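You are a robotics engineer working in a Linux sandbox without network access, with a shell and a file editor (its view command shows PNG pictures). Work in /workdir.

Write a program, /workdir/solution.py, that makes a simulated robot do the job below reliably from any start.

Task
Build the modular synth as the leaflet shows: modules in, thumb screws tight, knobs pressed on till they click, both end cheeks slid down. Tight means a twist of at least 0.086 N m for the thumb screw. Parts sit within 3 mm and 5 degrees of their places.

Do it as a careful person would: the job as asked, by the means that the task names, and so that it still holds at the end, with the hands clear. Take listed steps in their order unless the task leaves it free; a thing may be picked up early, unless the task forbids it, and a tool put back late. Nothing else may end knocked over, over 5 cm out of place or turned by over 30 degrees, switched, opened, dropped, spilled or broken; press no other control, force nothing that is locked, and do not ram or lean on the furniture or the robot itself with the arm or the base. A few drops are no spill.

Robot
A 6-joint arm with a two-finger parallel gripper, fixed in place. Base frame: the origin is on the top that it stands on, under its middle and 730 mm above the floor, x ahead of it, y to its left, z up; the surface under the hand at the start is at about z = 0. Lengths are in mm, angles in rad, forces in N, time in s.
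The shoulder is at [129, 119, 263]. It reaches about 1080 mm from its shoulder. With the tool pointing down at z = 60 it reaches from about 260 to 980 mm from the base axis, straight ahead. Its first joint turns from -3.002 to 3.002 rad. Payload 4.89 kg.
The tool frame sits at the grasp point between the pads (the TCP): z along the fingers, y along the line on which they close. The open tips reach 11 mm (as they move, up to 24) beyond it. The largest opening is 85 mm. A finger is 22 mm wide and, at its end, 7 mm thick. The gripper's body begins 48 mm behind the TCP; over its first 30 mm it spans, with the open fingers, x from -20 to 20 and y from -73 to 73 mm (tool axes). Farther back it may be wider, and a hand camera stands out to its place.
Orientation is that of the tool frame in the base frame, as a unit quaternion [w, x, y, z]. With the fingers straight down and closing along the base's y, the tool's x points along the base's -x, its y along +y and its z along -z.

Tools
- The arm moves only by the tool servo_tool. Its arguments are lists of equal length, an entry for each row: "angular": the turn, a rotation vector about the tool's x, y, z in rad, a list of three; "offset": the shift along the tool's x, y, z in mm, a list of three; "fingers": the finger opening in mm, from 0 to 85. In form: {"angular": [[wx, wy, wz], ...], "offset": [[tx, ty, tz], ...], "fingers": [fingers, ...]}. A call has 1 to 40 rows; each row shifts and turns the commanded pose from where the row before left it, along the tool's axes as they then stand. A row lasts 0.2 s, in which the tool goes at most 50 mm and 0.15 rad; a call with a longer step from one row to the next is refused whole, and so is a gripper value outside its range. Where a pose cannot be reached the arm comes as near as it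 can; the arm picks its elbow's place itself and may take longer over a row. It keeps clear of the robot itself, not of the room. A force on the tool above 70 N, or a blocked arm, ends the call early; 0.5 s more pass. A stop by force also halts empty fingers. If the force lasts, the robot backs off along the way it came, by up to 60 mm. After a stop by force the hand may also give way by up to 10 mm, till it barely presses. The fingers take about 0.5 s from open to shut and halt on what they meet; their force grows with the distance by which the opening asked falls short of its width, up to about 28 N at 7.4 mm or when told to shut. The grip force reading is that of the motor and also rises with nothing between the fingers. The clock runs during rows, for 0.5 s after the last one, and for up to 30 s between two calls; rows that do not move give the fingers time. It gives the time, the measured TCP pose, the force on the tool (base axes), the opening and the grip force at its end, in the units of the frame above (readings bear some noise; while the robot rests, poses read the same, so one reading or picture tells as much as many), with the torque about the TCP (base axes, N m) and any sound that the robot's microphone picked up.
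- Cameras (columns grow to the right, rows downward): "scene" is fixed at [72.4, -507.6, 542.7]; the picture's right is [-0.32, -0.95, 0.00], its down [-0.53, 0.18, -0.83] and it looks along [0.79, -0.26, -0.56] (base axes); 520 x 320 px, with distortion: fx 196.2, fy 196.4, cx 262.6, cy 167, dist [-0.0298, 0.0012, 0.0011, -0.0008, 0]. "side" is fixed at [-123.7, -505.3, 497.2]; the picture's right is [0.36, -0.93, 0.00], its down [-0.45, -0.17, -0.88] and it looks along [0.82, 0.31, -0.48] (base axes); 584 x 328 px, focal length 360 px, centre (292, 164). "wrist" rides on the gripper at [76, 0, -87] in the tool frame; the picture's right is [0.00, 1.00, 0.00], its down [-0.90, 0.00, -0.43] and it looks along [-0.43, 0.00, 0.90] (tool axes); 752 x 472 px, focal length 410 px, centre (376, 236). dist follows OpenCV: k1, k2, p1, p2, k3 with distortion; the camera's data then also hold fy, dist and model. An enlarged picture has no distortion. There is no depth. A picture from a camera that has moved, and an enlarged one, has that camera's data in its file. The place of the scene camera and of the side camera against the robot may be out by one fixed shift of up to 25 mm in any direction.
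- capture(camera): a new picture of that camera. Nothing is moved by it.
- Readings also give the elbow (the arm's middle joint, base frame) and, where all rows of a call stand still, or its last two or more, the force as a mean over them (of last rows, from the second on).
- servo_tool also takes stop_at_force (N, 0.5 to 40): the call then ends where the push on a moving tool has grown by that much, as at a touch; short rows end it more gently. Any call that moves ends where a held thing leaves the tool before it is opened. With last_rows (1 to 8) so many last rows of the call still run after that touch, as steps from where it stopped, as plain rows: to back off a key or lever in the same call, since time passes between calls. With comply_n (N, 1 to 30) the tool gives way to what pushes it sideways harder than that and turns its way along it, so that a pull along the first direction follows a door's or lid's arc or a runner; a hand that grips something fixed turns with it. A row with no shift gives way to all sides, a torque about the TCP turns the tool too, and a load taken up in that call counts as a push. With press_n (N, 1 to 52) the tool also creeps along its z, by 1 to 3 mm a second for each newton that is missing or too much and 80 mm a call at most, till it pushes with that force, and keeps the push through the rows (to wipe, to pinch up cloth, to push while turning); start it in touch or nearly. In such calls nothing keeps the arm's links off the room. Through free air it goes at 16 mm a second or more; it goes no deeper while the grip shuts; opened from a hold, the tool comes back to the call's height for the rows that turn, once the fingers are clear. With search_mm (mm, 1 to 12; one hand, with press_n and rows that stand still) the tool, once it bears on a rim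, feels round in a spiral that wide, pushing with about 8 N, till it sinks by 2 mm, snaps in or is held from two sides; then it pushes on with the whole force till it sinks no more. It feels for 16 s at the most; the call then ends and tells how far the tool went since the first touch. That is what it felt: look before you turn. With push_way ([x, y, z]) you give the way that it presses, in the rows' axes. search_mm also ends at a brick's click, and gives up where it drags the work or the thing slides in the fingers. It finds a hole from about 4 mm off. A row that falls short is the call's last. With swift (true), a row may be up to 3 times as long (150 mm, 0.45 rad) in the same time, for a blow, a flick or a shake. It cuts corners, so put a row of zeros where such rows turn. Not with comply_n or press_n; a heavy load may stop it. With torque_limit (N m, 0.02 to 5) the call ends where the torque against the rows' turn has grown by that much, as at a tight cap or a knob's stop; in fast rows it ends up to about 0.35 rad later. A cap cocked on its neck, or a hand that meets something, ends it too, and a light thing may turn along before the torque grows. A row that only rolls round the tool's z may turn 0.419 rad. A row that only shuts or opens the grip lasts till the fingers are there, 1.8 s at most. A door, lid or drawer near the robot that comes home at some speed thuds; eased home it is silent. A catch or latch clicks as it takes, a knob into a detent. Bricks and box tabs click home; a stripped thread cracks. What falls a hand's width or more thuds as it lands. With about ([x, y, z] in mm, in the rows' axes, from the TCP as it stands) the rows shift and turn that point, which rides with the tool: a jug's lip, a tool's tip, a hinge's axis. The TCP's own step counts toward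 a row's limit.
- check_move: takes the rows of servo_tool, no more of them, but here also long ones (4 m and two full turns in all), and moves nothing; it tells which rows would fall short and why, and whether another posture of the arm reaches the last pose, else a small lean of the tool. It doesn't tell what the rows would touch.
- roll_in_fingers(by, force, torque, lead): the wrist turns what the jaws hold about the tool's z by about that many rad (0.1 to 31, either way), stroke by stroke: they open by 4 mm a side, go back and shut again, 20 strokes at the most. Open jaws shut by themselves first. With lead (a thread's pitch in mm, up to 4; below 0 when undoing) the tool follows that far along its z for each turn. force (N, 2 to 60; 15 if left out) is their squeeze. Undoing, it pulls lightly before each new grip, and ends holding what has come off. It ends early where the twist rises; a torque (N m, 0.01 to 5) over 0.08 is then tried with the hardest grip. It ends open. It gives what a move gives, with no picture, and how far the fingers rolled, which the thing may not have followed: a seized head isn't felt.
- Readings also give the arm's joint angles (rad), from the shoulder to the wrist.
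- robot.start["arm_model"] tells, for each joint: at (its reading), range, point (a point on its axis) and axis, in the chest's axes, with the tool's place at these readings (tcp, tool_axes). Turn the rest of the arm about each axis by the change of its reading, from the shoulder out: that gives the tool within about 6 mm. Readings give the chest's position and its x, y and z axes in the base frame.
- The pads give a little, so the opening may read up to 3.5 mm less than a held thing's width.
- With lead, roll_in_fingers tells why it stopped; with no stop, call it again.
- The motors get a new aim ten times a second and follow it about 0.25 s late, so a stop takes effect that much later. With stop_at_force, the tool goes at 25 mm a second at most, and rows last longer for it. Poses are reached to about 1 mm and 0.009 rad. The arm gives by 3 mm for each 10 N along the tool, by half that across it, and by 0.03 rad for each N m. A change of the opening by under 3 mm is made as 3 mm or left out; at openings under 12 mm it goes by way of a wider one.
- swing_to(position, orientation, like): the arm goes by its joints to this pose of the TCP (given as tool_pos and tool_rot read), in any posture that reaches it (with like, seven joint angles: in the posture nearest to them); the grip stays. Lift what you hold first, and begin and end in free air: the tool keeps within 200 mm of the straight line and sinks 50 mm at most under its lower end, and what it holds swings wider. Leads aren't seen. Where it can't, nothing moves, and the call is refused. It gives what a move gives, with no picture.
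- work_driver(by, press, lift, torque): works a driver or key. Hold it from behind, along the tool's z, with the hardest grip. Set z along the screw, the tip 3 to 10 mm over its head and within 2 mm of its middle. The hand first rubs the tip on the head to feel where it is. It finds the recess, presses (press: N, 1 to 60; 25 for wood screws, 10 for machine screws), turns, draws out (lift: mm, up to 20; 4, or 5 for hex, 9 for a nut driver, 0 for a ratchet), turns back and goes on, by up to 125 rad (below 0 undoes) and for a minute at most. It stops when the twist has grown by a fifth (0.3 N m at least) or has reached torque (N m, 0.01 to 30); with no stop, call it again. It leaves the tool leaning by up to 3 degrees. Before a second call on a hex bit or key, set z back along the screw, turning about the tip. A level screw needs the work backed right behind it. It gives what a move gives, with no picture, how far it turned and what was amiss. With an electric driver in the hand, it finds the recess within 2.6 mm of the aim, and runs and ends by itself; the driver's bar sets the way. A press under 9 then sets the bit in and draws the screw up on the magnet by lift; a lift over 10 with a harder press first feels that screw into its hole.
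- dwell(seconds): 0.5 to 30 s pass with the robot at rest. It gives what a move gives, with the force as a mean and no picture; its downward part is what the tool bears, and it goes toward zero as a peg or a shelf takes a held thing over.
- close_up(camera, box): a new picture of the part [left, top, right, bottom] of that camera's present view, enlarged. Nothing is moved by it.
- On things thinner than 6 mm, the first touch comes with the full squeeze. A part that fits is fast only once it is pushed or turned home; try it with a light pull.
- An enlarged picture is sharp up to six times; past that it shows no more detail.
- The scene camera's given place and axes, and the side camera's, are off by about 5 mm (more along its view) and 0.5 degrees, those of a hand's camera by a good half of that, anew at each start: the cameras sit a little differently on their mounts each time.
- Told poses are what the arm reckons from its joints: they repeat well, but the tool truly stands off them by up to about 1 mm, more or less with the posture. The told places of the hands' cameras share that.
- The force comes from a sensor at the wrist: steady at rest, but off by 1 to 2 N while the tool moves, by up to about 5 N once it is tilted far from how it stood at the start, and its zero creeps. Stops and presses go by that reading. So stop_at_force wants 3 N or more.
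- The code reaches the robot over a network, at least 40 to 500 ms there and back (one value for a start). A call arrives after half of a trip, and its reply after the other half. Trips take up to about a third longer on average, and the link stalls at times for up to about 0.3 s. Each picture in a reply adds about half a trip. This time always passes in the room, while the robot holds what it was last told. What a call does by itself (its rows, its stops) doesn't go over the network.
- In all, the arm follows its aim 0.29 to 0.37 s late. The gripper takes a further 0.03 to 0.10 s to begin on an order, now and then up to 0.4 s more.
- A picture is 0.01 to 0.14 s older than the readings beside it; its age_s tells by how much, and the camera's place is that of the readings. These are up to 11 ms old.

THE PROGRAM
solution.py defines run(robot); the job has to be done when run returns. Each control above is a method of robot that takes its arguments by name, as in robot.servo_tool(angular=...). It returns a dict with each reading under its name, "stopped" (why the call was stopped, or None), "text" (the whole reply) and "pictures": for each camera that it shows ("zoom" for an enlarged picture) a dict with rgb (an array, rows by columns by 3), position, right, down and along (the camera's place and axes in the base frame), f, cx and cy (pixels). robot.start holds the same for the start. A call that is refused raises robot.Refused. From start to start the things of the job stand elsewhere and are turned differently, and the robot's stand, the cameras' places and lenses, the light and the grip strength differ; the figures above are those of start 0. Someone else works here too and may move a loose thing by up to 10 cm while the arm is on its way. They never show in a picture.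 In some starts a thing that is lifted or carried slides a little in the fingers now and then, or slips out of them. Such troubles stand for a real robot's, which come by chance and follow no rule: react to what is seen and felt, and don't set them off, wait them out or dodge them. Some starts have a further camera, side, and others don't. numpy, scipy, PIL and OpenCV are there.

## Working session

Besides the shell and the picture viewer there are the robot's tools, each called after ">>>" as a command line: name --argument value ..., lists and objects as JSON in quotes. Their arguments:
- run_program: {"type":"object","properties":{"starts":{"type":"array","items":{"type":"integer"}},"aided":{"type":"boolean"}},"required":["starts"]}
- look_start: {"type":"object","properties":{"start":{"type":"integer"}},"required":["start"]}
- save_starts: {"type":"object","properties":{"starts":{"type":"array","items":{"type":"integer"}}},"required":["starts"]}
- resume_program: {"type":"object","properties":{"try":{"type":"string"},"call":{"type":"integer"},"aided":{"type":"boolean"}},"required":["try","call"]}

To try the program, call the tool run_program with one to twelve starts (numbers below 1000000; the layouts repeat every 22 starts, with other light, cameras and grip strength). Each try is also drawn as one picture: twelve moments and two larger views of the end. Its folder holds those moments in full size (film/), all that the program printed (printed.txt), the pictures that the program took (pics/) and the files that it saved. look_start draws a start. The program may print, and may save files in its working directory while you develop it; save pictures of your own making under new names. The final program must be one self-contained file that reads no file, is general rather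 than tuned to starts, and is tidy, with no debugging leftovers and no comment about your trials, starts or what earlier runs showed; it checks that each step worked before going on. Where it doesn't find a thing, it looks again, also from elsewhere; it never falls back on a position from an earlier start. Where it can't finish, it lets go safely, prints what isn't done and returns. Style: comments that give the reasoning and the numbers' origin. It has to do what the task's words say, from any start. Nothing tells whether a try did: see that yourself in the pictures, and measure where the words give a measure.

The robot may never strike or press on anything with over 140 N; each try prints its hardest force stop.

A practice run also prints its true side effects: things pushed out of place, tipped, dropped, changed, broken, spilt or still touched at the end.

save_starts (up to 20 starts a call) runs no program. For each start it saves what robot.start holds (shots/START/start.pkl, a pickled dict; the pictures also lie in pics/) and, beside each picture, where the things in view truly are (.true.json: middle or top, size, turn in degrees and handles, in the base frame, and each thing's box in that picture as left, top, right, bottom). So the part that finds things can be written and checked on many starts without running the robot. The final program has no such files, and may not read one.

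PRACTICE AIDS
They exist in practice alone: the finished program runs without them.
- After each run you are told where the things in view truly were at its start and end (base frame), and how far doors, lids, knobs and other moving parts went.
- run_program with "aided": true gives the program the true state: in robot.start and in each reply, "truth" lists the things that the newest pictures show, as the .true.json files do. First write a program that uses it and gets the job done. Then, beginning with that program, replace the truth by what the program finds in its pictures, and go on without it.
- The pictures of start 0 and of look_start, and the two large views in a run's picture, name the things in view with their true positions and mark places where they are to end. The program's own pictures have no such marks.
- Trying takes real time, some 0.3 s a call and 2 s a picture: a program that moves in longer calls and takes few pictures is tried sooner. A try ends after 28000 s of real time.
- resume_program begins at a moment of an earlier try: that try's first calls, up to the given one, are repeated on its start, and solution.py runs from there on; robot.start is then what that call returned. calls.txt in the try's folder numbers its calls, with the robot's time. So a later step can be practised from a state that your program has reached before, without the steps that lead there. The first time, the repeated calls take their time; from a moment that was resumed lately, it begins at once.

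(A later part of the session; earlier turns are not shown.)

```bash
cd /workdir && cat src/10_geometry.py src/20_shapes.py
```

```text
import collections
import contextlib
import copy
import functools
import heapq
import itertools

import cv2
import numpy as np
from scipy import ndimage, optimize, spatial
from scipy.spatial.transform import Rotation

X, Y, Z = np.eye(3)
DEG = np.pi / 180


class Trouble(Exception):
    """A step did not work. The message says which, and what was seen or felt."""


# ------------------------------------------------------------------------------------------------
# Poses: 4 x 4 matrices, lengths in mm
# ------------------------------------------------------------------------------------------------

def pose(axes=np.eye(3), place=(0, 0, 0)):
    matrix = np.eye(4)
    matrix[:3, :3], matrix[:3, 3] = axes, place
    return matrix


def shift(place):
    return pose(place=place)


def turn(vector):
    return pose(Rotation.from_rotvec(vector).as_matrix())


def flat(x, y, yaw, z=0.0):
    """The pose of a thing that stands level."""
    return shift((x, y, z)) @ turn(yaw * Z)


def inverse(frame):
    return pose(frame[:3, :3].T, -frame[:3, :3].T @ frame[:3, 3])


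def apply(frame, points):
    return np.asarray(points, float) @ frame[:3, :3].T + frame[:3, 3]


def unit(vectors):
    return vectors / np.maximum(np.linalg.norm(vectors, axis=-1, keepdims=True), 1e-9)


def yaw_of(frame):
    return np.arctan2(frame[1, 0], frame[0, 0])


def heading(angle):
    return np.array([np.cos(angle), np.sin(angle), 0.0])


def turn_between(first, second):
    """The rotation vector from one pose to another, in the first one's axes."""
    return Rotation.from_matrix(first[:3, :3].T @ second[:3, :3]).as_rotvec()


def distance(first, second):
    return np.linalg.norm(first[:3, 3] - second[:3, 3])


def downward(yaw, pitch=0.0, roll=0.0):
    """Tool axes with the fingers down and the camera looking towards yaw.

    A positive pitch swings the fingertips back towards the camera's side, which puts the camera on top.
    """
    return turn(yaw * Z) @ pose(np.diag([-1.0, 1.0, -1.0])) @ turn(pitch * Y) @ turn(roll * X)


class Kinematics:
    """The arm in closed form: a turning base, three parallel joints and two more at the wrist."""

    def __init__(self, start):
        model = start["arm_model"]
        points, axes = np.array(model["point"]), np.array(model["axis"])
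        tcp, across = np.array(model["tcp"]), axes[1]
        wrist = points[6] + axes[6] * ((points[5] - points[6]) @ axes[6])
        self.shoulder = points[0] + start["chest position"]
        self.upper, self.fore, self.link = (
            np.linalg.norm(np.cross(far - near, across))
            for near, far in ((points[1], points[3]), (points[3], points[4]), (points[4], wrist)))
        self.sideways = (wrist - points[0]) @ across
        self.tool = np.linalg.norm(tcp - wrist)
        self.ranges = np.delete(model["range"], 2, axis=0)     # the third entry is a dummy joint

    def chain(self, joints):
        """The tool's pose, the elbow, the forearm's end and the arm's sideways direction."""
        base, lift, bend, pitch, swing, roll = joints
        out, across = heading(base), heading(base + np.pi / 2)
        elbow = self.shoulder + self.upper * (np.sin(lift) * out + np.cos(lift) * Z)
        end = elbow + self.fore * (np.sin(lift + bend) * out + np.cos(lift + bend) * Z)
        frame = turn(base * Z) @ turn((lift + bend - pitch) * Y)
        wrist = end + self.link * frame[:3, 0] + self.sideways * across
        frame = frame @ turn((np.pi / 2 - swing) * X) @ downward(-roll)
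        return pose(frame[:3, :3], wrist + self.tool * frame[:3, 2]), elbow, end, across

    def solve(self, tool):
        """Joint angles for a tool pose in the start's posture, or None if there are none to spare."""
        along = tool[:3, 2]
        wrist = tool[:3, 3] - self.tool * along - self.shoulder
        radius = np.hypot(wrist[0], wrist[1])
        if radius < 1.2 * self.sideways:
            return None
        base = np.arctan2(wrist[1], wrist[0]) - np.arcsin(self.sideways / radius)
        out, across = heading(base), heading(base + np.pi / 2)
        swing = np.arccos(np.clip(along @ across, -1, 1))
        lean = np.arctan2(-along @ out, -along[2])
        ahead, up = wrist @ out - self.link * np.cos(lean), wrist[2] + self.link * np.sin(lean)
        cosine = (ahead ** 2 + up ** 2 - self.upper ** 2 - self.fore ** 2) / (2 * self.upper * self.fore)
        if abs(cosine) > 1 or np.sin(swing) < 0.3:
            return None
        bend = np.arccos(cosine)
        lift = np.arctan2(ahead, up) - np.arctan2(self.fore * np.sin(bend), self.upper + self.fore * cosine)
        back = -(np.cos(lean) * out - np.sin(lean) * Z)
        roll = np.arctan2(np.cross(along, back) @ tool[:3, 0], back @ tool[:3, 0])
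        joints = np.array([base, lift, bend, lift + bend - lean, swing, roll])
        # The elbow needs more room than the rest: nearly straight, it swings far for a millimetre.
        spare = np.array([0.05, 0.05, 0.03, 0.05, 0.05, 0.08])
        inside = (joints > self.ranges[:, 0] + spare) & (joints < self.ranges[:, 1] - spare)
        return joints if inside.all() and bend > 0.14 else None


# ------------------------------------------------------------------------------------------------
# Shapes: the kit's parts and the hand, as measured in close pictures from several sides
# ------------------------------------------------------------------------------------------------

def box(xs, ys, zs, is_round=False):
    low, high = np.sort([xs, ys, zs]).T
    return [*(low + high) / 2, *(high - low) / 2, is_round]


def rod(radius, zs, x=0.0, y=0.0):
    return box((x - radius, x + radius), (y - radius, y + radius), zs, True)


def span(half):
    return -half, half


def line(first, second, step=3.0):
    """Edge samples are rows of a point and the edge's direction there."""
    first, second = np.array(first, float), np.array(second, float)
    count = max(1, round(np.linalg.norm(second - first) / step))
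    points = first + np.outer((np.arange(count) + 0.5) / count, second - first)
    return np.c_[points, np.tile(unit(second - first), (count, 1))]


def path(corners, step=3.0):
    return np.vstack([line(first, second, step) for first, second in zip(corners, corners[1:])])


def oblong(xs, ys, z, step=3.0):
    return path([(xs[i], ys[j], z) for i, j in ((0, 0), (1, 0), (1, 1), (0, 1), (0, 0))], step)


def circle(radius, z, x=0.0, y=0.0, count=16):
    angles = (np.arange(count) + 0.5) * 2 * np.pi / count
    cos, sin = np.cos(angles), np.sin(angles)
    return np.c_[x + radius * cos, y + radius * sin, np.full(count, z), -sin, cos, np.zeros(count)]


class Shape:
    """Solids (boxes and rods along z) for touching and hiding, and the edges that a camera sees.

    Some outlines depend on the line of sight: flanks lists (radius, from, to) for round things, and
    rounding is the radius of the edges of a block that shows no sharp edge but its silhouette.
    """

    def __init__(self, solids, edges=(np.zeros((0, 6)),), flanks=(), rounding=0.0):
        self.solids = solids = np.array(solids, float)
        self.middles, self.halves, self.is_round = solids[:, :3], solids[:, 3:6], solids[:, 6] > 0
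        self.edges, self.flanks, self.rounding = np.vstack(edges), flanks, rounding
        self.low, self.high = (self.middles - self.halves).min(axis=0), (self.middles + self.halves).max(axis=0)
        self.middle, self.radius = (self.low + self.high) / 2, np.linalg.norm(self.high - self.low) / 2

    def gap(self, points):
        """The distance from each point to the nearest solid, below zero inside."""
        offsets = np.abs(points[:, None] - self.middles)
        beyond = offsets - self.halves
        radial = np.hypot(offsets[..., 0], offsets[..., 1]) - self.halves[:, 0]
        beyond[..., 0] = np.where(self.is_round, radial, beyond[..., 0])
        beyond[..., 1] = np.where(self.is_round, -np.inf, beyond[..., 1])
        outside = np.linalg.norm(np.maximum(beyond, 0), axis=2)
        return (outside + np.minimum(beyond.max(axis=2), 0)).min(axis=1)

    def hides(self, eye, points, swell):
        """Which points lie behind the solids, grown by swell, as seen from eye."""
        rays, start, halves = (points - eye)[:, None] + 1e-9, eye - self.middles, self.halves + swell
        first, second = (-halves - start) / rays, (halves - start) / rays
        enter, leave = np.minimum(first, second).max(axis=2), np.maximum(first, second).min(axis=2)
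        square = (rays[..., :2] ** 2).sum(axis=2)
        nearest = -(rays[..., :2] * start[:, :2]).sum(axis=2) / square
        chord = nearest ** 2 - ((start[:, :2] ** 2).sum(axis=1) - halves[:, 0] ** 2) / square
        chord = np.where(self.is_round, np.sign(chord) * np.sqrt(np.abs(chord)), np.inf)
        enter, leave = np.maximum(enter, nearest - chord), np.minimum(leave, nearest + chord)
        return (np.maximum(enter, 0) < np.minimum(leave, 1)).any(axis=1)

    def outline(self, eye):
        """The edge samples that the shape itself does not hide from eye."""
        edges = [self.edges]
        for radius, low, high in self.flanks:
            reach = np.hypot(eye[0], eye[1])
            for side in (-1, 1) if reach > 2 * radius else ():
                x, y, _ = radius * heading(np.arctan2(eye[1], eye[0]) + side * np.arccos(radius / reach))
                edges.append(line((x, y, low), (x, y, high), step=0.8))
        for along, first, second in (np.roll(np.eye(3), roll, axis=0) for roll in range(3) if self.rounding):
            core = self.halves[0] - self.rounding
            for one, other in itertools.product((first, -first), (second, -second)):
                middle = self.middles[0] + (one + other) * core
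                if (one @ (eye - middle)) * (other @ (eye - middle)) < 0:
                    out = unit(np.cross(along, eye - middle))
                    middle = middle + self.rounding * out * np.sign(out @ (one + other))
                    edges.append(line(middle - along * core, middle + along * core, step=2))
        edges = np.vstack(edges)
        return edges[~self.hides(eye, edges[:, :3], -0.25 - 0.3 * self.rounding)]

    def skin(self, index, step):
        """Points about step apart all over one solid."""
        half = self.halves[index]
        axes = [np.linspace(-size, size, int(np.ceil(2 * size / step)) + 1) for size in half]
        points = np.stack(np.meshgrid(*axes), axis=-1).reshape(-1, 3)
        points = points[(np.abs(points) > half - 1e-6).any(axis=1)]
        if self.is_round[index]:
            points[:, :2] *= half[0] / np.maximum(np.hypot(points[:, :1], points[:, 1:2]), half[0])
        return points + self.middles[index]

    def points(self):
        return np.vstack([self.skin(index, max(self.radius / 7, 4)) for index in range(len(self.solids))])


# The skiff: x along its rails, y towards the rear rail, which has the threaded holes.
BAYS = (-76.95, -25.65, 25.65, 76.95)
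RAIL_TOP, RAIL_END, FLOOR_TOP = 52.0, 106.7, 4.0
HOLE_Y, SHAFT_Y, JACK = 58.9, 25.0, (16.0, -51.0)
SKIFF = Shape(
    [box(span(RAIL_END), span(68.8), (0, RAIL_TOP)), box(span(124), span(69), (0, FLOOR_TOP)),
     box(span(113.2), span(24), (0, 49.5))],
    [oblong(span(RAIL_END), (side * 51.2, side * 68.8), RAIL_TOP) for side in (-1, 1)]
    + [circle(1.9, RAIL_TOP, x, HOLE_Y, count=10) for x in BAYS])

# A module: a can under a panel with a handle and two shafts. Its y is the skiff's once it is seated.
PANEL_TOP, PANEL_THICK = 28.0, 2.0
MODULE = Shape(
    [box(span(25.15), span(64.2), (PANEL_TOP - PANEL_THICK, PANEL_TOP)), box(span(22), span(50), (0, 26.5)),
     box(span(6), span(11), (27, 47.5))]
    + [rod(radius, (27, top), 0, y) for y in span(SHAFT_Y) for radius, top in ((3, 43), (5.5, 31))]
    + [rod(4, (27, 30.7), x, JACK[1]) for x in span(JACK[0])],
    [oblong(span(25.15), span(64.2), PANEL_TOP)]
    + [circle(radius, PANEL_TOP, 0, y, count=24) for y in span(SHAFT_Y) for radius in (10.6, 12.5)]
    + [circle(2.5, PANEL_TOP, 0, y, count=10) for y in span(HOLE_Y)]
    + [circle(radius, 30.7, x, JACK[1], count=10) for x in span(JACK[0]) for radius in (1.6, 3.9)])
MODULE_SEATED = RAIL_TOP - (PANEL_TOP - PANEL_THICK)


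@functools.cache
def skiff_with(modules):
    """The skiff and its first modules as one shape, for their panels hide most of its own edges."""
    offsets = [np.array([x, 0, MODULE_SEATED, 0, 0, 0, 0]) for x in BAYS[:modules]]
    return Shape(np.vstack([SKIFF.solids, *(MODULE.solids + offset for offset in offsets)]),
                 [SKIFF.edges, *(MODULE.edges + offset[:6] for offset in offsets)])


# An end cheek: its slot opens downward and towards -x.
CHEEK_HALF, CHEEK_TOP, SLOT_HALF = 8.0, 56.0, 21.0
CHEEK = Shape(
    [box(span(CHEEK_HALF), span(68.8), (0.4, CHEEK_TOP - 0.4))],
    [line((-CHEEK_HALF, y, 0), (-CHEEK_HALF, y, 44), step=2) for y in span(SLOT_HALF)], rounding=1.5)

# A thumb screw stands on its tip: shank, collar and knurled head.
SCREW = Shape(
    [rod(1.8, (0, 10.5)), rod(4.9, (10, 14.5)), rod(7.9, (14, 23.8))],
    [circle(7.9, 14, count=32), circle(7.7, 23.8, count=32), circle(4.9, 10, count=20), circle(0.85, 0, count=8)],
    [(1.8, 1.5, 10), (4.9, 10, 14), (7.9, 14, 23.5)])

KNOB_TOP = 17.0
KNOB = Shape(
    [rod(9.5, (0, 15.4)), rod(8, (15, KNOB_TOP))],
    [circle(9.5, 0, count=32), circle(9.5, 15.4, count=32), circle(8, KNOB_TOP, count=32)],
    [(9.5, 0, 15.4)])

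# A wooden strip, in whose holes screws may stand.
STRIP_TOP, STRIP_HOLES = 18.0, (-75.0, -25.0, 25.0, 75.0)
STRIP = Shape(
    [box(span(100), span(17.8), (0, STRIP_TOP))],
    [oblong(span(100), span(17.8), STRIP_TOP)] + [circle(2.5, STRIP_TOP, x, count=8) for x in STRIP_HOLES])

# A leaflet's sheet, from the middle of its lower edge. It leans back by 30 degrees on a hollow stand.
LEAFLET_HALF, LEAFLET_LENGTH, LEAFLET_LEAN, LEAFLET_FOOT = 210.0, 304.0, 30 * DEG, 195.0
LEAFLET = Shape(
    [box(span(LEAFLET_HALF), (-4, 0), (0, LEAFLET_LENGTH)), box(span(LEAFLET_HALF - 20), (-100, 0), (0, LEAFLET_LENGTH))],
    [path([(x, 0, z) for x, z in ((-LEAFLET_HALF, LEAFLET_LENGTH), (-LEAFLET_HALF, 0), (LEAFLET_HALF, 0),
                                  (LEAFLET_HALF, LEAFLET_LENGTH))], step=8)])

PAD_HALF, PAD_THICK = 11.0, 7.0


def tip_depth(opening):
    """How far the fingertips reach beyond the TCP. They swing on links of 57 mm, farthest near 10 mm."""
    return 24 - 57.15 + np.sqrt(57.15 ** 2 - (opening / 2 - 4.9) ** 2)


class Hand:
    """The gripper, its camera and the last wrist joint in the tool frame, at one opening."""

    def __init__(self, opening):
        tip, inner = tip_depth(opening), opening / 2
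        # Each solid with the room that it has to keep and the spacing of the points that stand for it.
        parts = [(box(span(20), span(40), (-95, -46)), 5, 15), (rod(38, (-135, -78)), 6, 14),
                 (rod(40, (-200, -135)), 10, 20), (box((36, 99), span(13), (-120, -83)), 6, 12),
                 (box((-56, -36), span(20), (-126, -82)), 6, 14)]
        for side in (-1, 1):
            def finger(half, near, far, zs):
                return box(span(half), (side * near, side * far), zs)
            parts += [(finger(PAD_HALF, inner, inner + PAD_THICK, (tip - 37.5, tip)), 0.7, 5),
                      (finger(7.5, inner + PAD_THICK, inner + 13.5, (tip - 40, tip - 4.5)), 1.2, 6),
                      (finger(14, inner, inner + 33, (tip - 58, tip - 39)), 3, 10),
                      (finger(15, 35, 62 + opening / 8, (-85, tip - 55)), 5, 15)]
        self.shape = Shape([solid for solid, _, _ in parts])
        skins = [self.shape.skin(index, step) for index, (_, _, step) in enumerate(parts)]
        self.points = np.vstack(skins)
        self.room = np.concatenate([np.full(len(skin), part[1]) for skin, part in zip(skins, parts)])
        # What can come between the camera and the work: the fingers, with their links' front edges.
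        self.fingers = Shape([solid for solid, _, _ in parts[5:]])


@functools.cache
def hand_at(opening):
    return Hand(opening)


class Thing:
    """A named shape at a pose."""

    def __init__(self, name, shape, frame):
        self.name, self.shape, self.frame = name, shape, frame

    def at(self, frame):
        return Thing(self.name, self.shape, frame)

    @property
    def middle(self):
        return apply(self.frame, self.shape.middle)

    def gap(self, points):
        return self.shape.gap(apply(inverse(self.frame), points))

    def hides(self, eye, points, swell):
        into = inverse(self.frame)
        return self.shape.hides(apply(into, eye), apply(into, points), swell)

    def outline(self, eye):
        edges = self.shape.outline(apply(inverse(self.frame), eye))
        return apply(self.frame, edges[:, :3]), edges[:, 3:] @ self.frame[:3, :3].T
```

```bash
cd /workdir && cat src/30_fit.py
```

```text
# ------------------------------------------------------------------------------------------------
# Measuring: a shape's edges are laid on the edges in pictures
# ------------------------------------------------------------------------------------------------

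class Lens:
    """What all pictures share: the camera's error on its mount, and the table's colour as it shows."""

    def __init__(self):
        self.error, self.table = np.eye(4), np.zeros(3)


class Picture:
    def __init__(self, data, lens, tool, opening, carried=None):
        axes = Rotation.from_matrix(np.array([data["right"], data["down"], data["along"]]).T).as_matrix()
        self.told, self.lens, self.tool = pose(axes, data["position"]), lens, tool
        self.focal, self.centre = data["f"], np.array([data["cx"], data["cy"]])
        self.size = np.array(data["rgb"].shape[1::-1])
        # In logarithms, dim light and a colour cast are only offsets. The 10 tames the grain in black.
        self.shades = cv2.GaussianBlur(np.log(data["rgb"].astype(np.float32) + 10), (0, 0), 0.7)
        # What rides with the camera and blocks its view.
        self.blinds = [Thing("fingers", hand_at(round(opening)).fingers, tool)] + [carried] * (carried is not None)

    @property
    def camera(self):
        return self.told @ self.lens.error

    @property
    def eye(self):
        return self.camera[:3, 3]

    def of_carried(self):
        """The same picture, for measuring what the hand carries rather than what lies behind it."""
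        picture = copy.copy(self)
        picture.blinds = self.blinds[:1]
        return picture

    def project(self, points):
        local = apply(inverse(self.camera), points)
        return self.centre + self.focal * local[..., :2] / np.maximum(local[..., 2:], 1e-3)

    def sample(self, points, image=None):
        """The image's values where the points show; NaN outside of it."""
        pixels = self.project(points).astype(np.float32) - 0.5    # OpenCV counts from pixel middles
        image = self.shades if image is None else image
        values = cv2.remap(image, pixels.reshape(len(pixels), -1, 2), None, cv2.INTER_LINEAR,
                           borderMode=cv2.BORDER_CONSTANT, borderValue=(np.nan,) * 4)
        return values.reshape(pixels.shape[:-1] + image.shape[2:])

    def tints(self):
        """Red over green, blue over green, and brightness."""
        mixing = np.array([[1, -1, 0], [0, -1, 1], [1 / 3] * 3], np.float32)
        return cv2.GaussianBlur(self.shades, (0, 0), 0.8) @ mixing.T

    def likeness(self, colour, points=None):
        """From 1 where a pixel, or a point, has the colour to 0 where it is well beyond its spread."""
        tints = self.tints if points is None else self.sample(points, self.tints)
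        middle, spread = np.float32(self.lens.table + colour[0]), np.float32(colour[1])
        return 1 / (1 + (((tints - middle) / spread) ** 2).sum(axis=-1) ** 3)

    def silhouette(self, thing, margin):
        """A mask of the pixels that a thing covers, grown by margin pixels."""
        mask = np.zeros(self.size[::-1], np.uint8)
        for index, half in enumerate(thing.shape.halves):
            points = apply(thing.frame, thing.shape.skin(index, min(half.max() / 2, 20)))
            points = points[(points - self.eye) @ self.camera[:3, 2] > 20]
            if len(points):
                cv2.fillConvexPoly(mask, cv2.convexHull(np.int32(self.project(points))), 1)
        return cv2.dilate(mask, np.ones((2 * margin + 1,) * 2, np.uint8)) > 0

    def shows(self, points, thing, others):
        """Which points on or near a thing are within the picture and not behind anything else."""
        pixels = self.project(points)
        seen = ((pixels > 3) & (pixels < self.size - 3)).all(axis=1)
        for blind in self.blinds:
            seen[seen] = ~blind.hides(self.eye, points[seen], 0.6)
        seen[seen] = in_sight(self.eye, points[seen], thing, others)
        return seen


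def in_sight(eye, points, thing, others):
    seen, sight = np.ones(len(points), bool), unit(thing.middle - eye)
    for other in others:
        offset = other.middle - eye
        if offset @ offset - (offset @ sight) ** 2 < (other.shape.radius + thing.shape.radius) ** 2:
            seen[seen] = ~other.hides(eye, points[seen], -0.25)
    return seen


class Trace:
    """What one picture shows across each visible bit of a thing's edges, within reach mm of them."""

    def __init__(self, thing, picture, others, reach):
        points, along = thing.outline(picture.eye)
        across = np.cross(unit(points - picture.eye), along)
        keep = picture.shows(points, thing, others) & (np.linalg.norm(across, axis=1) > 0.25)
        self.picture, self.points, self.across = picture, points[keep], unit(across[keep])
        pixel = np.linalg.norm(thing.middle - picture.eye) / picture.focal
        # An edge is found to under a pixel; the shapes themselves are true to about 0.15 mm.
        self.noise = max(0.6 * pixel, 0.15)
        step = max(0.7 * pixel, 0.08)
        self.steps = np.arange(-int(reach / step) - 3, int(reach / step) + 4) * step
        self.peaks = self.places = np.zeros((0, len(self.steps)))
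        if keep.any():
            lines = self.points[:, None] + self.steps[:, None] * self.across[:, None]
            shades = np.mean([picture.sample(lines + pixel * aside * along[keep, None]) for aside in (-1.5, 0, 1.5)], 0)
            slope = np.nan_to_num(np.linalg.norm(np.gradient(shades, axis=1), axis=2)) * pixel / step
            before, after = np.roll(slope, 1, axis=1), np.roll(slope, -1, axis=1)
            is_peak = (slope > before) & (slope >= after)
            is_peak[:, [0, 1, -2, -1]] = False
            # Grain and soft shadows stay under 0.02 a pixel; the faintest true edges have about 0.04.
            self.peaks = is_peak * slope ** 4 / (slope ** 4 + 0.035 ** 4) * (1 - 0.3 / (1 + 8 * slope))
            self.places = self.steps + step * (after - before) / np.where(is_peak, 4 * slope - 2 * (before + after), np.inf)

    def score(self, moves, blur):
        """How much edge lies under the samples for each row of moves, which shifts each one across."""
        nearness = np.exp(-0.5 * ((self.steps[:, None] - self.steps) / max(blur, self.noise)) ** 2)
        spread = (self.peaks[:, None] * nearness).max(axis=2)
        index = np.rint((moves - self.steps[0]) / (self.steps[1] - self.steps[0])).astype(int)
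        inside = (index >= 0) & (index < len(self.steps))
        return (spread[np.arange(len(spread)), index * inside] * inside).sum(axis=1)

    def nearest(self, moves, blur):
        """For each sample, shifted across by its move: where the best edge near it is, and its weight."""
        weights = self.peaks * np.exp(-0.5 * ((self.places - moves[:, None]) / blur) ** 2)
        best = np.arange(len(weights)), weights.argmax(axis=1)
        return self.places[best], weights[best]


def twisted(frame, pivot, twist):
    """A pose shifted by twist[:3] and turned about the pivot by twist[3:], in the base's axes."""
    return shift(pivot + twist[:3]) @ turn(twist[3:]) @ shift(-pivot) @ frame


def twists_along(frame, shifts, turns):
    """Six twists: shifts along a frame's axes and turns about them, of the given sizes."""
    return np.kron(np.eye(2), frame[:3, :3].T) * np.r_[shifts, turns][:, None]


def settle(traces, slopes, start):
    """Least squares on the nearest edges, from start. Each unknown is expected within about 1."""
    unknowns = start
    for blur in (3.0, 2.5, 2.0, 1.5, 1.5):
        matrix, vector = np.eye(len(start)), np.zeros(len(start))
        for trace, slope in zip(traces, slopes):
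            places, weights = trace.nearest(slope @ unknowns, blur * trace.noise)
            # Neighbouring samples share their errors, so ten of them count as one.
            weighted = slope.T * weights / trace.noise ** 2 / 10
            matrix, vector = matrix + weighted @ slope, vector + weighted @ places
        unknowns = np.linalg.solve(matrix, vector)
    return unknowns


def borne_out(thing, pictures, others):
    """For each visible bit of a thing's edges, from 0 to 1: how clearly a picture shows it there."""
    traces = [Trace(thing, picture, others, 1.0) for picture in pictures]
    return np.concatenate([trace.nearest(np.zeros(len(trace.points)), 2 * trace.noise)[1] for trace in traces])


def support(thing, pictures, others):
    """About 0.6 to 0.9 where a thing is, under 0.3 where it is not or where little of it is visible."""
    weights = borne_out(thing, pictures, others)
    return weights.sum() / max(len(weights), 30)


def fit(thing, pictures, others, twists, pivot=None, reach=6.0):
    """The thing moved to where its edges match best.

    It may move along each of the twists by up to its length, which shifts edges by about reach.
    The first three are searched on a grid, coarse and then fine, and then all are settled.
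    """
    pivot, twists = thing.middle if pivot is None else pivot, np.array(twists)
    searched = min(3, len(twists))
    grid = np.stack(np.meshgrid(*[np.linspace(-1, 1, 13)] * searched), axis=-1).reshape(-1, searched)
    for scale in (1.0, 0.3, 0.0):
        traces = [Trace(thing, picture, others, max(1.6 * reach * scale, 1.5)) for picture in pictures]
        traces = [trace for trace in traces if len(trace.points)]
        if not traces:
            break
        slopes = [np.c_[trace.across, np.cross(trace.points - pivot, trace.across)] @ twists.T for trace in traces]
        unknowns = np.zeros(len(twists))
        if scale:
            scores = sum(trace.score(scale * grid @ slope[:, :searched].T, scale * reach / 7)
                         for trace, slope in zip(traces, slopes))
            # Among equal matches, the least move wins.
            unknowns[:searched] = scale * grid[np.argmax(scores * (1 - 0.02 * (grid ** 2).sum(axis=1)))]
        if scale < 1:
            unknowns = settle(traces, slopes, unknowns)
        thing = thing.at(twisted(thing.frame, pivot, unknowns @ twists))
    return thing


def fit_resting(thing, pictures, others, reach=6.0):
    """Fit a thing that can only slide and spin on what it rests on."""
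    twists = [[reach, 0, 0, 0, 0, 0], [0, reach, 0, 0, 0, 0]]
    if not thing.shape.flanks or abs(thing.frame[2, 2]) < 0.9:
        twists.append([0, 0, 0, 0, 0, min(reach / thing.shape.radius, 0.35)])
    return fit(thing, pictures, others, twists, reach=reach)


def fit_held(thing, picture, pads):
    """Fit a thing between the pads, which leave it free only to slide and to swing about their middle.

    One view tells depth poorly, so the thing is taken to sit as it did unless a slide fits clearly better.
    """
    def twists(slide, swing):
        x, y, z, about_x, about_y, about_z = twists_along(picture.tool, (slide, 0.4, 0.6 * slide), (0.006, swing, 0.006))
        return [x, z, about_y, y, about_x, about_z]

    def rated(guess):
        fitted = fit(guess, [picture], [], twists(1.2, 0.02), pads, reach=2)
        return support(fitted, [picture], []), fitted

    # Each step of swing moves the far end by about 3 mm.
    step = 3 / thing.shape.radius
    swung = [thing.at(twisted(thing.frame, pads, np.r_[0, 0, 0, turns * step * picture.tool[:3, 1]])) for turns in range(-2, 3)]
    stayed = rated(thing)
    slid = max((rated(fit(guess, [picture], [], twists(5, step), pads, reach=6)) for guess in swung), key=lambda pair: pair[0])
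    return slid if slid[0] > stayed[0] + 0.06 else stayed


def calibrate(lens, skiff, pictures, others):
    """Find the camera's error on its mount from several views of the skiff, which is returned refitted.

    The error is the same in the camera's axes for all views, while the skiff's is the same in the
    base's axes; turning and tilting the hand between the views tells the two apart.
    """
    # Each view alone first: the skiff as it seems to stand there is where its edges are to be sought.
    seeming = [fit(skiff, [picture], others, twists_along(picture.camera, (8, 8, 12), (0.01,) * 3), reach=8)
               for picture in pictures]
    traces = [Trace(view, picture, others, 1.5) for view, picture in zip(seeming, pictures)]
    found = []
    for view, trace in zip(seeming, traces):
        places, weights = trace.nearest(np.zeros(len(trace.points)), 2 * trace.noise)
        into = inverse(trace.picture.camera)
        found.append((apply(inverse(view.frame), trace.points),
                      apply(into, trace.points + places[:, None] * trace.across),
                      trace.across @ into[:3, :3].T, np.sqrt(weights / 10) / trace.noise))
    # The expected sizes: the task gives the camera's, and the table is within a millimetre of z = 0.
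    sizes = np.array([4, 4, 4, 0.005, 0.005, 0.005, 20, 20, 0.5, 0.001, 0.001, 0.1])

    def poses(unknowns):
        values = unknowns * sizes
        return shift(values[:3]) @ turn(values[3:6]), twisted(skiff.frame, skiff.middle, values[6:])

    def misses(unknowns):
        error, frame = poses(unknowns)
        rows = [((apply(inverse(picture.told @ error) @ frame, model) - seen) * across).sum(axis=1) * weight
                for picture, (model, seen, across, weight) in zip(pictures, found)]
        return np.concatenate([*rows, unknowns])

    lens.error, frame = poses(optimize.least_squares(misses, np.zeros(12), loss="soft_l1").x)
    return skiff.at(frame)
```

```bash
cd /workdir && cat src/40_survey.py
```

```text
# ------------------------------------------------------------------------------------------------
# Finding: colours, seen from several sides and laid on level maps, tell where to measure
# ------------------------------------------------------------------------------------------------

# A colour is a middle and a spread of Picture.tints. Taken against the table's, the two hues stay
# within a few hundredths under any light; the brightness varies with shadow and gloss.
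COLOURS = {
    "table": ((0.005, 0, -0.25), (0.06, 0.115, 1.1)),
    "strip": ((0.085, -0.09, 0), (0.05, 0.09, 0.7)),
    "oscillator": ((-0.13, 0.24, 0.4), (0.08, 0.12, 0.75)),
    "filter": ((-0.11, 0.22, -1.0), (0.1, 0.14, 0.55)),
    "envelope": ((-0.07, 0.07, 0.35), (0.05, 0.09, 0.5)),
    "amplifier": ((-0.72, 0.26, -0.5), (0.4, 0.2, 0.8)),
    "cheek": ((0.15, 0, -0.7), (0.1, 0.18, 0.7)),
    "screw": ((0.13, -0.85, -0.3), (0.25, 0.5, 1.3)),
    "red knob": ((0.8, 0.15, -0.4), (0.45, 0.3, 1.0)),
    "yellow knob": ((0.08, -0.85, -0.2), (0.25, 0.5, 1.3)),
    "blue knob": ((-0.52, 0.72, -0.3), (0.3, 0.35, 1.0)),
    "white knob": ((-0.1, 0.18, 0.25), (0.08, 0.13, 0.75)),
}

# The leaflet's order, bay by bay, with the knobs that match each module's rings.
MODULES = ("oscillator", "filter", "envelope", "amplifier")
KNOBS = ("red knob", "yellow knob", "blue knob", "white knob")
GOLDEN = ("screw", "yellow knob")

# A true part has a merit of 0.35 to 0.7. What is over FAINT is worth a closer look.
FAINT, SURE = 0.17, 0.35

# The maps cover what the arm can reach in front of it and to its right, where the work is laid out.
CELL = 2.0
MAP_X, MAP_Y = np.arange(40, 1240, CELL), np.arange(-800, 200, CELL)


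def level(z, coarse=1):
    return np.stack(np.meshgrid(MAP_X[::coarse], MAP_Y[::coarse], [z]), axis=-1)[:, :, 0]


def matches(field, halves, count, is_round=False, yaws=None):
    """The best places for a patch that is high in the field and low round it: (score, x, y, yaw)."""
    size = int((np.hypot(*halves) + 14) / CELL)
    x, y = np.meshgrid(*[np.arange(-size, size + 1) * CELL] * 2)
    best, best_yaw = np.full(field.shape, -1.0, np.float32), np.zeros(field.shape)
    for yaw in [0.0] if is_round else np.arange(0, 180, 4) * DEG if yaws is None else yaws:
        along, across = x * np.cos(yaw) + y * np.sin(yaw), y * np.cos(yaw) - x * np.sin(yaw)
        beyond = np.hypot(x, y) - halves[0] if is_round else np.maximum(abs(along) - halves[0], abs(across) - halves[1])
        inside, around = beyond < 0, (beyond > 3) & (beyond < 11)
        score = cv2.filter2D(field, -1, inside / inside.sum() - around / around.sum(), borderType=cv2.BORDER_CONSTANT)
        best_yaw[score > best] = yaw
        best = np.maximum(best, score)
    found = []
    for _ in range(count):
        row, column = np.unravel_index(best.argmax(), best.shape)
        found.append((best[row, column], MAP_X[column], MAP_Y[row], best_yaw[row, column]))
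        cv2.circle(best, (column, row), int(max(0.7 * max(halves), 18) / CELL), -1, -1)
    return found


class Survey:
    """Pictures from high up. Pixels that are explained are struck out, so they cannot mislead."""

    def __init__(self, pictures):
        self.pictures = pictures
        self.open = [~np.any([picture.silhouette(blind, 4) for blind in picture.blinds], axis=0) for picture in pictures]
        self.struck = []
        self.wood = [picture.likeness(COLOURS["table"]) for picture in pictures]

    def strike(self, thing, margin=2):
        self.struck.append(thing)
        for picture, mask in zip(self.pictures, self.open):
            mask &= ~picture.silhouette(thing, margin)

    def votes(self, images, points):
        """For each point, the sum of the images over the open pixels that show it, and their number."""
        both = [np.nan_to_num(picture.sample(points, np.dstack([image * mask, mask]).astype(np.float32)))
                for picture, image, mask in zip(self.pictures, images, self.open)]
        return np.moveaxis(np.sum(both, axis=0), -1, 0)

    def field(self, name, z):
        """A map of the share of views that see a colour at height z. Only true heights line up."""
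        images = [picture.likeness(COLOURS[name]) for picture in self.pictures] if name else [1 - wood for wood in self.wood]
        yes, views = self.votes(images, level(z))
        return yes / (views + 0.3)


class Room:
    """What stands round the work: two walls, the leaflet, and whatever else is on the table."""

    def __init__(self, survey):
        yes, views = survey.votes(survey.wood, level(0))
        bare = ndimage.binary_opening(yes > 0.45 * views + 0.1, iterations=3)
        labels = ndimage.label(bare)[0]
        bare = labels == np.bincount(labels[bare]).argmax()
        # The table stands in a corner. The floor beside it is wooden too, but seems to end nearer.
        self.far = np.percentile(np.where(bare, MAP_X, -np.inf).max(axis=1)[bare.any(axis=1)], 75)
        self.side = np.percentile(np.where(bare.T, MAP_Y, np.inf).min(axis=1)[bare.any(axis=0)], 10)
        for picture, mask in zip(survey.pictures, survey.open):
            rays = np.dstack([*np.meshgrid(*[(np.arange(size) + 0.5 - centre) / picture.focal for size, centre
                                             in zip(picture.size, picture.centre)]), np.ones(mask.shape)]) @ picture.camera[:3, :3].T
            ground = picture.eye - rays * picture.eye[2] / np.minimum(rays[..., 2:], -1e-6)
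            mask &= (ground[..., 0] < self.far - 3) & (ground[..., 1] > self.side + 3)
        self.leaflet = self.find_leaflet(survey)
        self.bare, self.heights, self.explained = bare, np.zeros(level(0, 2).shape[:2]), []

    def find_leaflet(self, survey):
        """The leaflet stands with its foot against the side wall. Its lower edge runs along x."""
        field = survey.field(None, 0) * (MAP_Y < self.side + LEAFLET_FOOT + 40)[:, None]
        _, x, y, _ = matches(field, (LEAFLET_HALF, LEAFLET_FOOT / 2), 1, yaws=[0.0])[0]
        # The table behind it is in shadow and may pass for a part of it, so its edges decide.
        guesses = [Thing("leaflet", LEAFLET, shift((x + aside, self.side + LEAFLET_FOOT, 0)) @ turn(LEAFLET_LEAN * X))
                   for aside in (-70, 0, 70)]
        leaflet = max((fit(guess, survey.pictures, [], [[40, 0, 0, 0, 0, 0], [0, 20, 0, 0, 0, 0]], reach=30) for guess in guesses),
                      key=lambda fitted: support(fitted, survey.pictures, []))
        survey.strike(leaflet, 4)
        survey.strike(Thing("foot", Shape([box(span(LEAFLET_HALF), (-LEAFLET_FOOT, 0), (0, 2))]), shift(leaflet.frame[:3, 3])), 4)
        return leaflet

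    def note_clutter(self, survey):
        """Heights of what is left unexplained. Where any view sees the table through a place, it is empty."""
        yes, views = survey.votes(survey.wood, level(0))
        standing = ndimage.binary_opening((yes < 0.3) & (views > 0.9), np.ones((2, 2)))[::2, ::2]
        # A known thing's dark shadow is no clutter.
        self.explained = [thing for thing in survey.struck if thing.shape is not LEAFLET]
        for thing in self.explained:
            standing[standing] = thing.gap(level(thing.middle[2], 2)[standing]) > 10
        for z in [*range(10, 60, 10), *range(60, 281, 20)]:
            self.heights[standing] = z + 12
            standing &= survey.votes(survey.wood, level(z, 2))[0] < 0.3
        self.heights = ndimage.maximum_filter(self.heights, 5)

    def height(self, points):
        cells = np.rint((points[:, 1::-1] - (MAP_Y[0], MAP_X[0])) / (2 * CELL)).astype(int)
        return self.heights[tuple(np.clip(cells, 0, np.array(self.heights.shape) - 1).T)]


def paint(thing, pictures, others):
    """How well a thing's silhouette agrees with the patch of its colour, from 0 to 1."""
    area = coloured = both = 0.0
    steps = np.linspace(-1, 1, 26) * (thing.shape.radius + 4)
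    for picture in pictures:
        sight = unit(thing.middle - picture.eye)
        across = unit(np.cross(sight, picture.camera[:3, 1]))
        points = (thing.middle + steps[:, None, None] * across + steps[:, None] * np.cross(sight, across)).reshape(-1, 3)
        points = points[picture.shows(points, thing, others)]
        if len(points):
            behind = points + 2 * (points - picture.eye)
            inside = thing.hides(picture.eye, behind, 0)
            like = picture.likeness(COLOURS[thing.name], points) * thing.hides(picture.eye, behind, 6)
            area, coloured, both = area + inside.sum(), coloured + like.sum(), both + like[inside].sum()
    return both ** 2 / max(area * coloured, 100)


def merit(thing, pictures, others):
    return support(thing, pictures, others) * paint(thing, pictures, others)


def turned_round(thing):
    return thing.at(thing.frame @ turn(np.pi * Z))


def lead_over(thing, rival, pictures, others):
    """By how many edge samples a pose beats a rival one. Chance bears out about 0.3 of any edge."""
    return (borne_out(thing, pictures, others) - 0.3).sum() - (borne_out(rival, pictures, others) - 0.3).sum()


def find_skiff(survey, shape):
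    """The skiff is the largest patch of anything but wood. Which end is which is left open."""
    found = []
    for _, x, y, yaw in matches(survey.field(None, 40) ** 3, (112, 69), 4):
        skiff = fit_resting(Thing("skiff", shape, flat(x, y, yaw)), survey.pictures, [], reach=18)
        found.append((support(skiff, survey.pictures, []), skiff))
    return max(found, key=lambda pair: pair[0])


def hole_depth(skiff, pictures):
    """How much darker than the rail the holes show. The pins on the other rail are about as bright."""
    depths = []
    for picture, x in itertools.product(pictures, BAYS):
        shades = picture.sample(apply(skiff.frame, [(x + aside, HOLE_Y, RAIL_TOP) for aside in (0, -7, 7)]))
        depths.append(shades[1:].mean() - shades[0].mean())
    return np.nanmedian(depths)


LYING = turn(np.pi / 2 * Y)


def small_poses(name, x, y, strip):
    """The ways in which a knob or a screw can rest with its bulk at x, y."""
    if name != "screw":
        return [Thing(name, KNOB, flat(x, y, 0))]
    frames = [flat(x, y, yaw, 8) @ LYING @ shift(-18 * Z) for yaw in np.arange(0, 360, 20) * DEG]
    if strip is not None:
        holes = [strip.frame @ shift((along, 0, STRIP_TOP - 10)) for along in STRIP_HOLES]
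        frames += [hole for hole in holes if np.hypot(hole[0, 3] - x, hole[1, 3] - y) < 20]
    return [Thing(name, SCREW, frame) for frame in frames]


def best_of(guesses, pictures, others, reach, tries=3):
    """Fit the guesses whose colour agrees best, and return the best one with its merit."""
    guesses = sorted(guesses, key=lambda guess: -paint(guess, pictures, others))[:tries]
    fitted = [fit_resting(guess, pictures, others, reach) for guess in guesses]
    return max(((merit(thing, pictures, others), thing) for thing in fitted), key=lambda pair: pair[0])


def find_large(survey, name, others):
    """The best match for a module, a cheek or the strip, with its merit."""
    shape, z, halves = {"cheek": (CHEEK, 35, (8, 69)), "strip": (STRIP, 18, (100, 18))}.get(name, (MODULE, 28, (25, 64)))
    guesses = [Thing(name, shape, flat(x, y, yaw)) for _, x, y, yaw in matches(survey.field(name, z) ** 2, halves, 2)]
    return best_of(guesses, survey.pictures, others, 12)


def find_small(name, x, y, strip, pictures, others):
    """The best match for a knob or a screw near x, y. Brass and yellow differ in shape alone."""
    names = GOLDEN if name in GOLDEN else [name]
    return max((best_of(small_poses(name, x, y, strip), pictures, others, 4) for name in names), key=lambda pair: pair[0])


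def find_parts(survey, wanted, others):
    """The strip, if there is one, and what may be the wanted parts, the likeliest first."""
    found = []
    for name in (name for name in wanted if name in (*MODULES, "cheek")):
        worth, part = find_large(survey, name, others + [part for _, part in found])
        if worth > FAINT:
            found.append((worth, part))
            survey.strike(part, 3)
    worth, strip = find_large(survey, "strip", others + [part for _, part in found])
    strip = strip if worth > FAINT else None
    others = others + [part for _, part in found] + [strip] * (strip is not None)
    for name, count in collections.Counter(GOLDEN[0] if name in GOLDEN else name for name in wanted).items():
        for score, x, y, _ in matches(survey.field(name, 9), (8, 8), count + 2, True) if name in ("screw", *KNOBS) else ():
            worth, part = find_small(name, x, y, strip, survey.pictures, others) if score > 0.2 else (0, None)
            if worth > FAINT:
                found.append((worth, part))
    parts = [part for _, part in sorted(found, key=lambda pair: -pair[0])]
    for thing in parts + [strip] * (strip is not None):
        survey.strike(thing, 3)
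    return strip, parts
```

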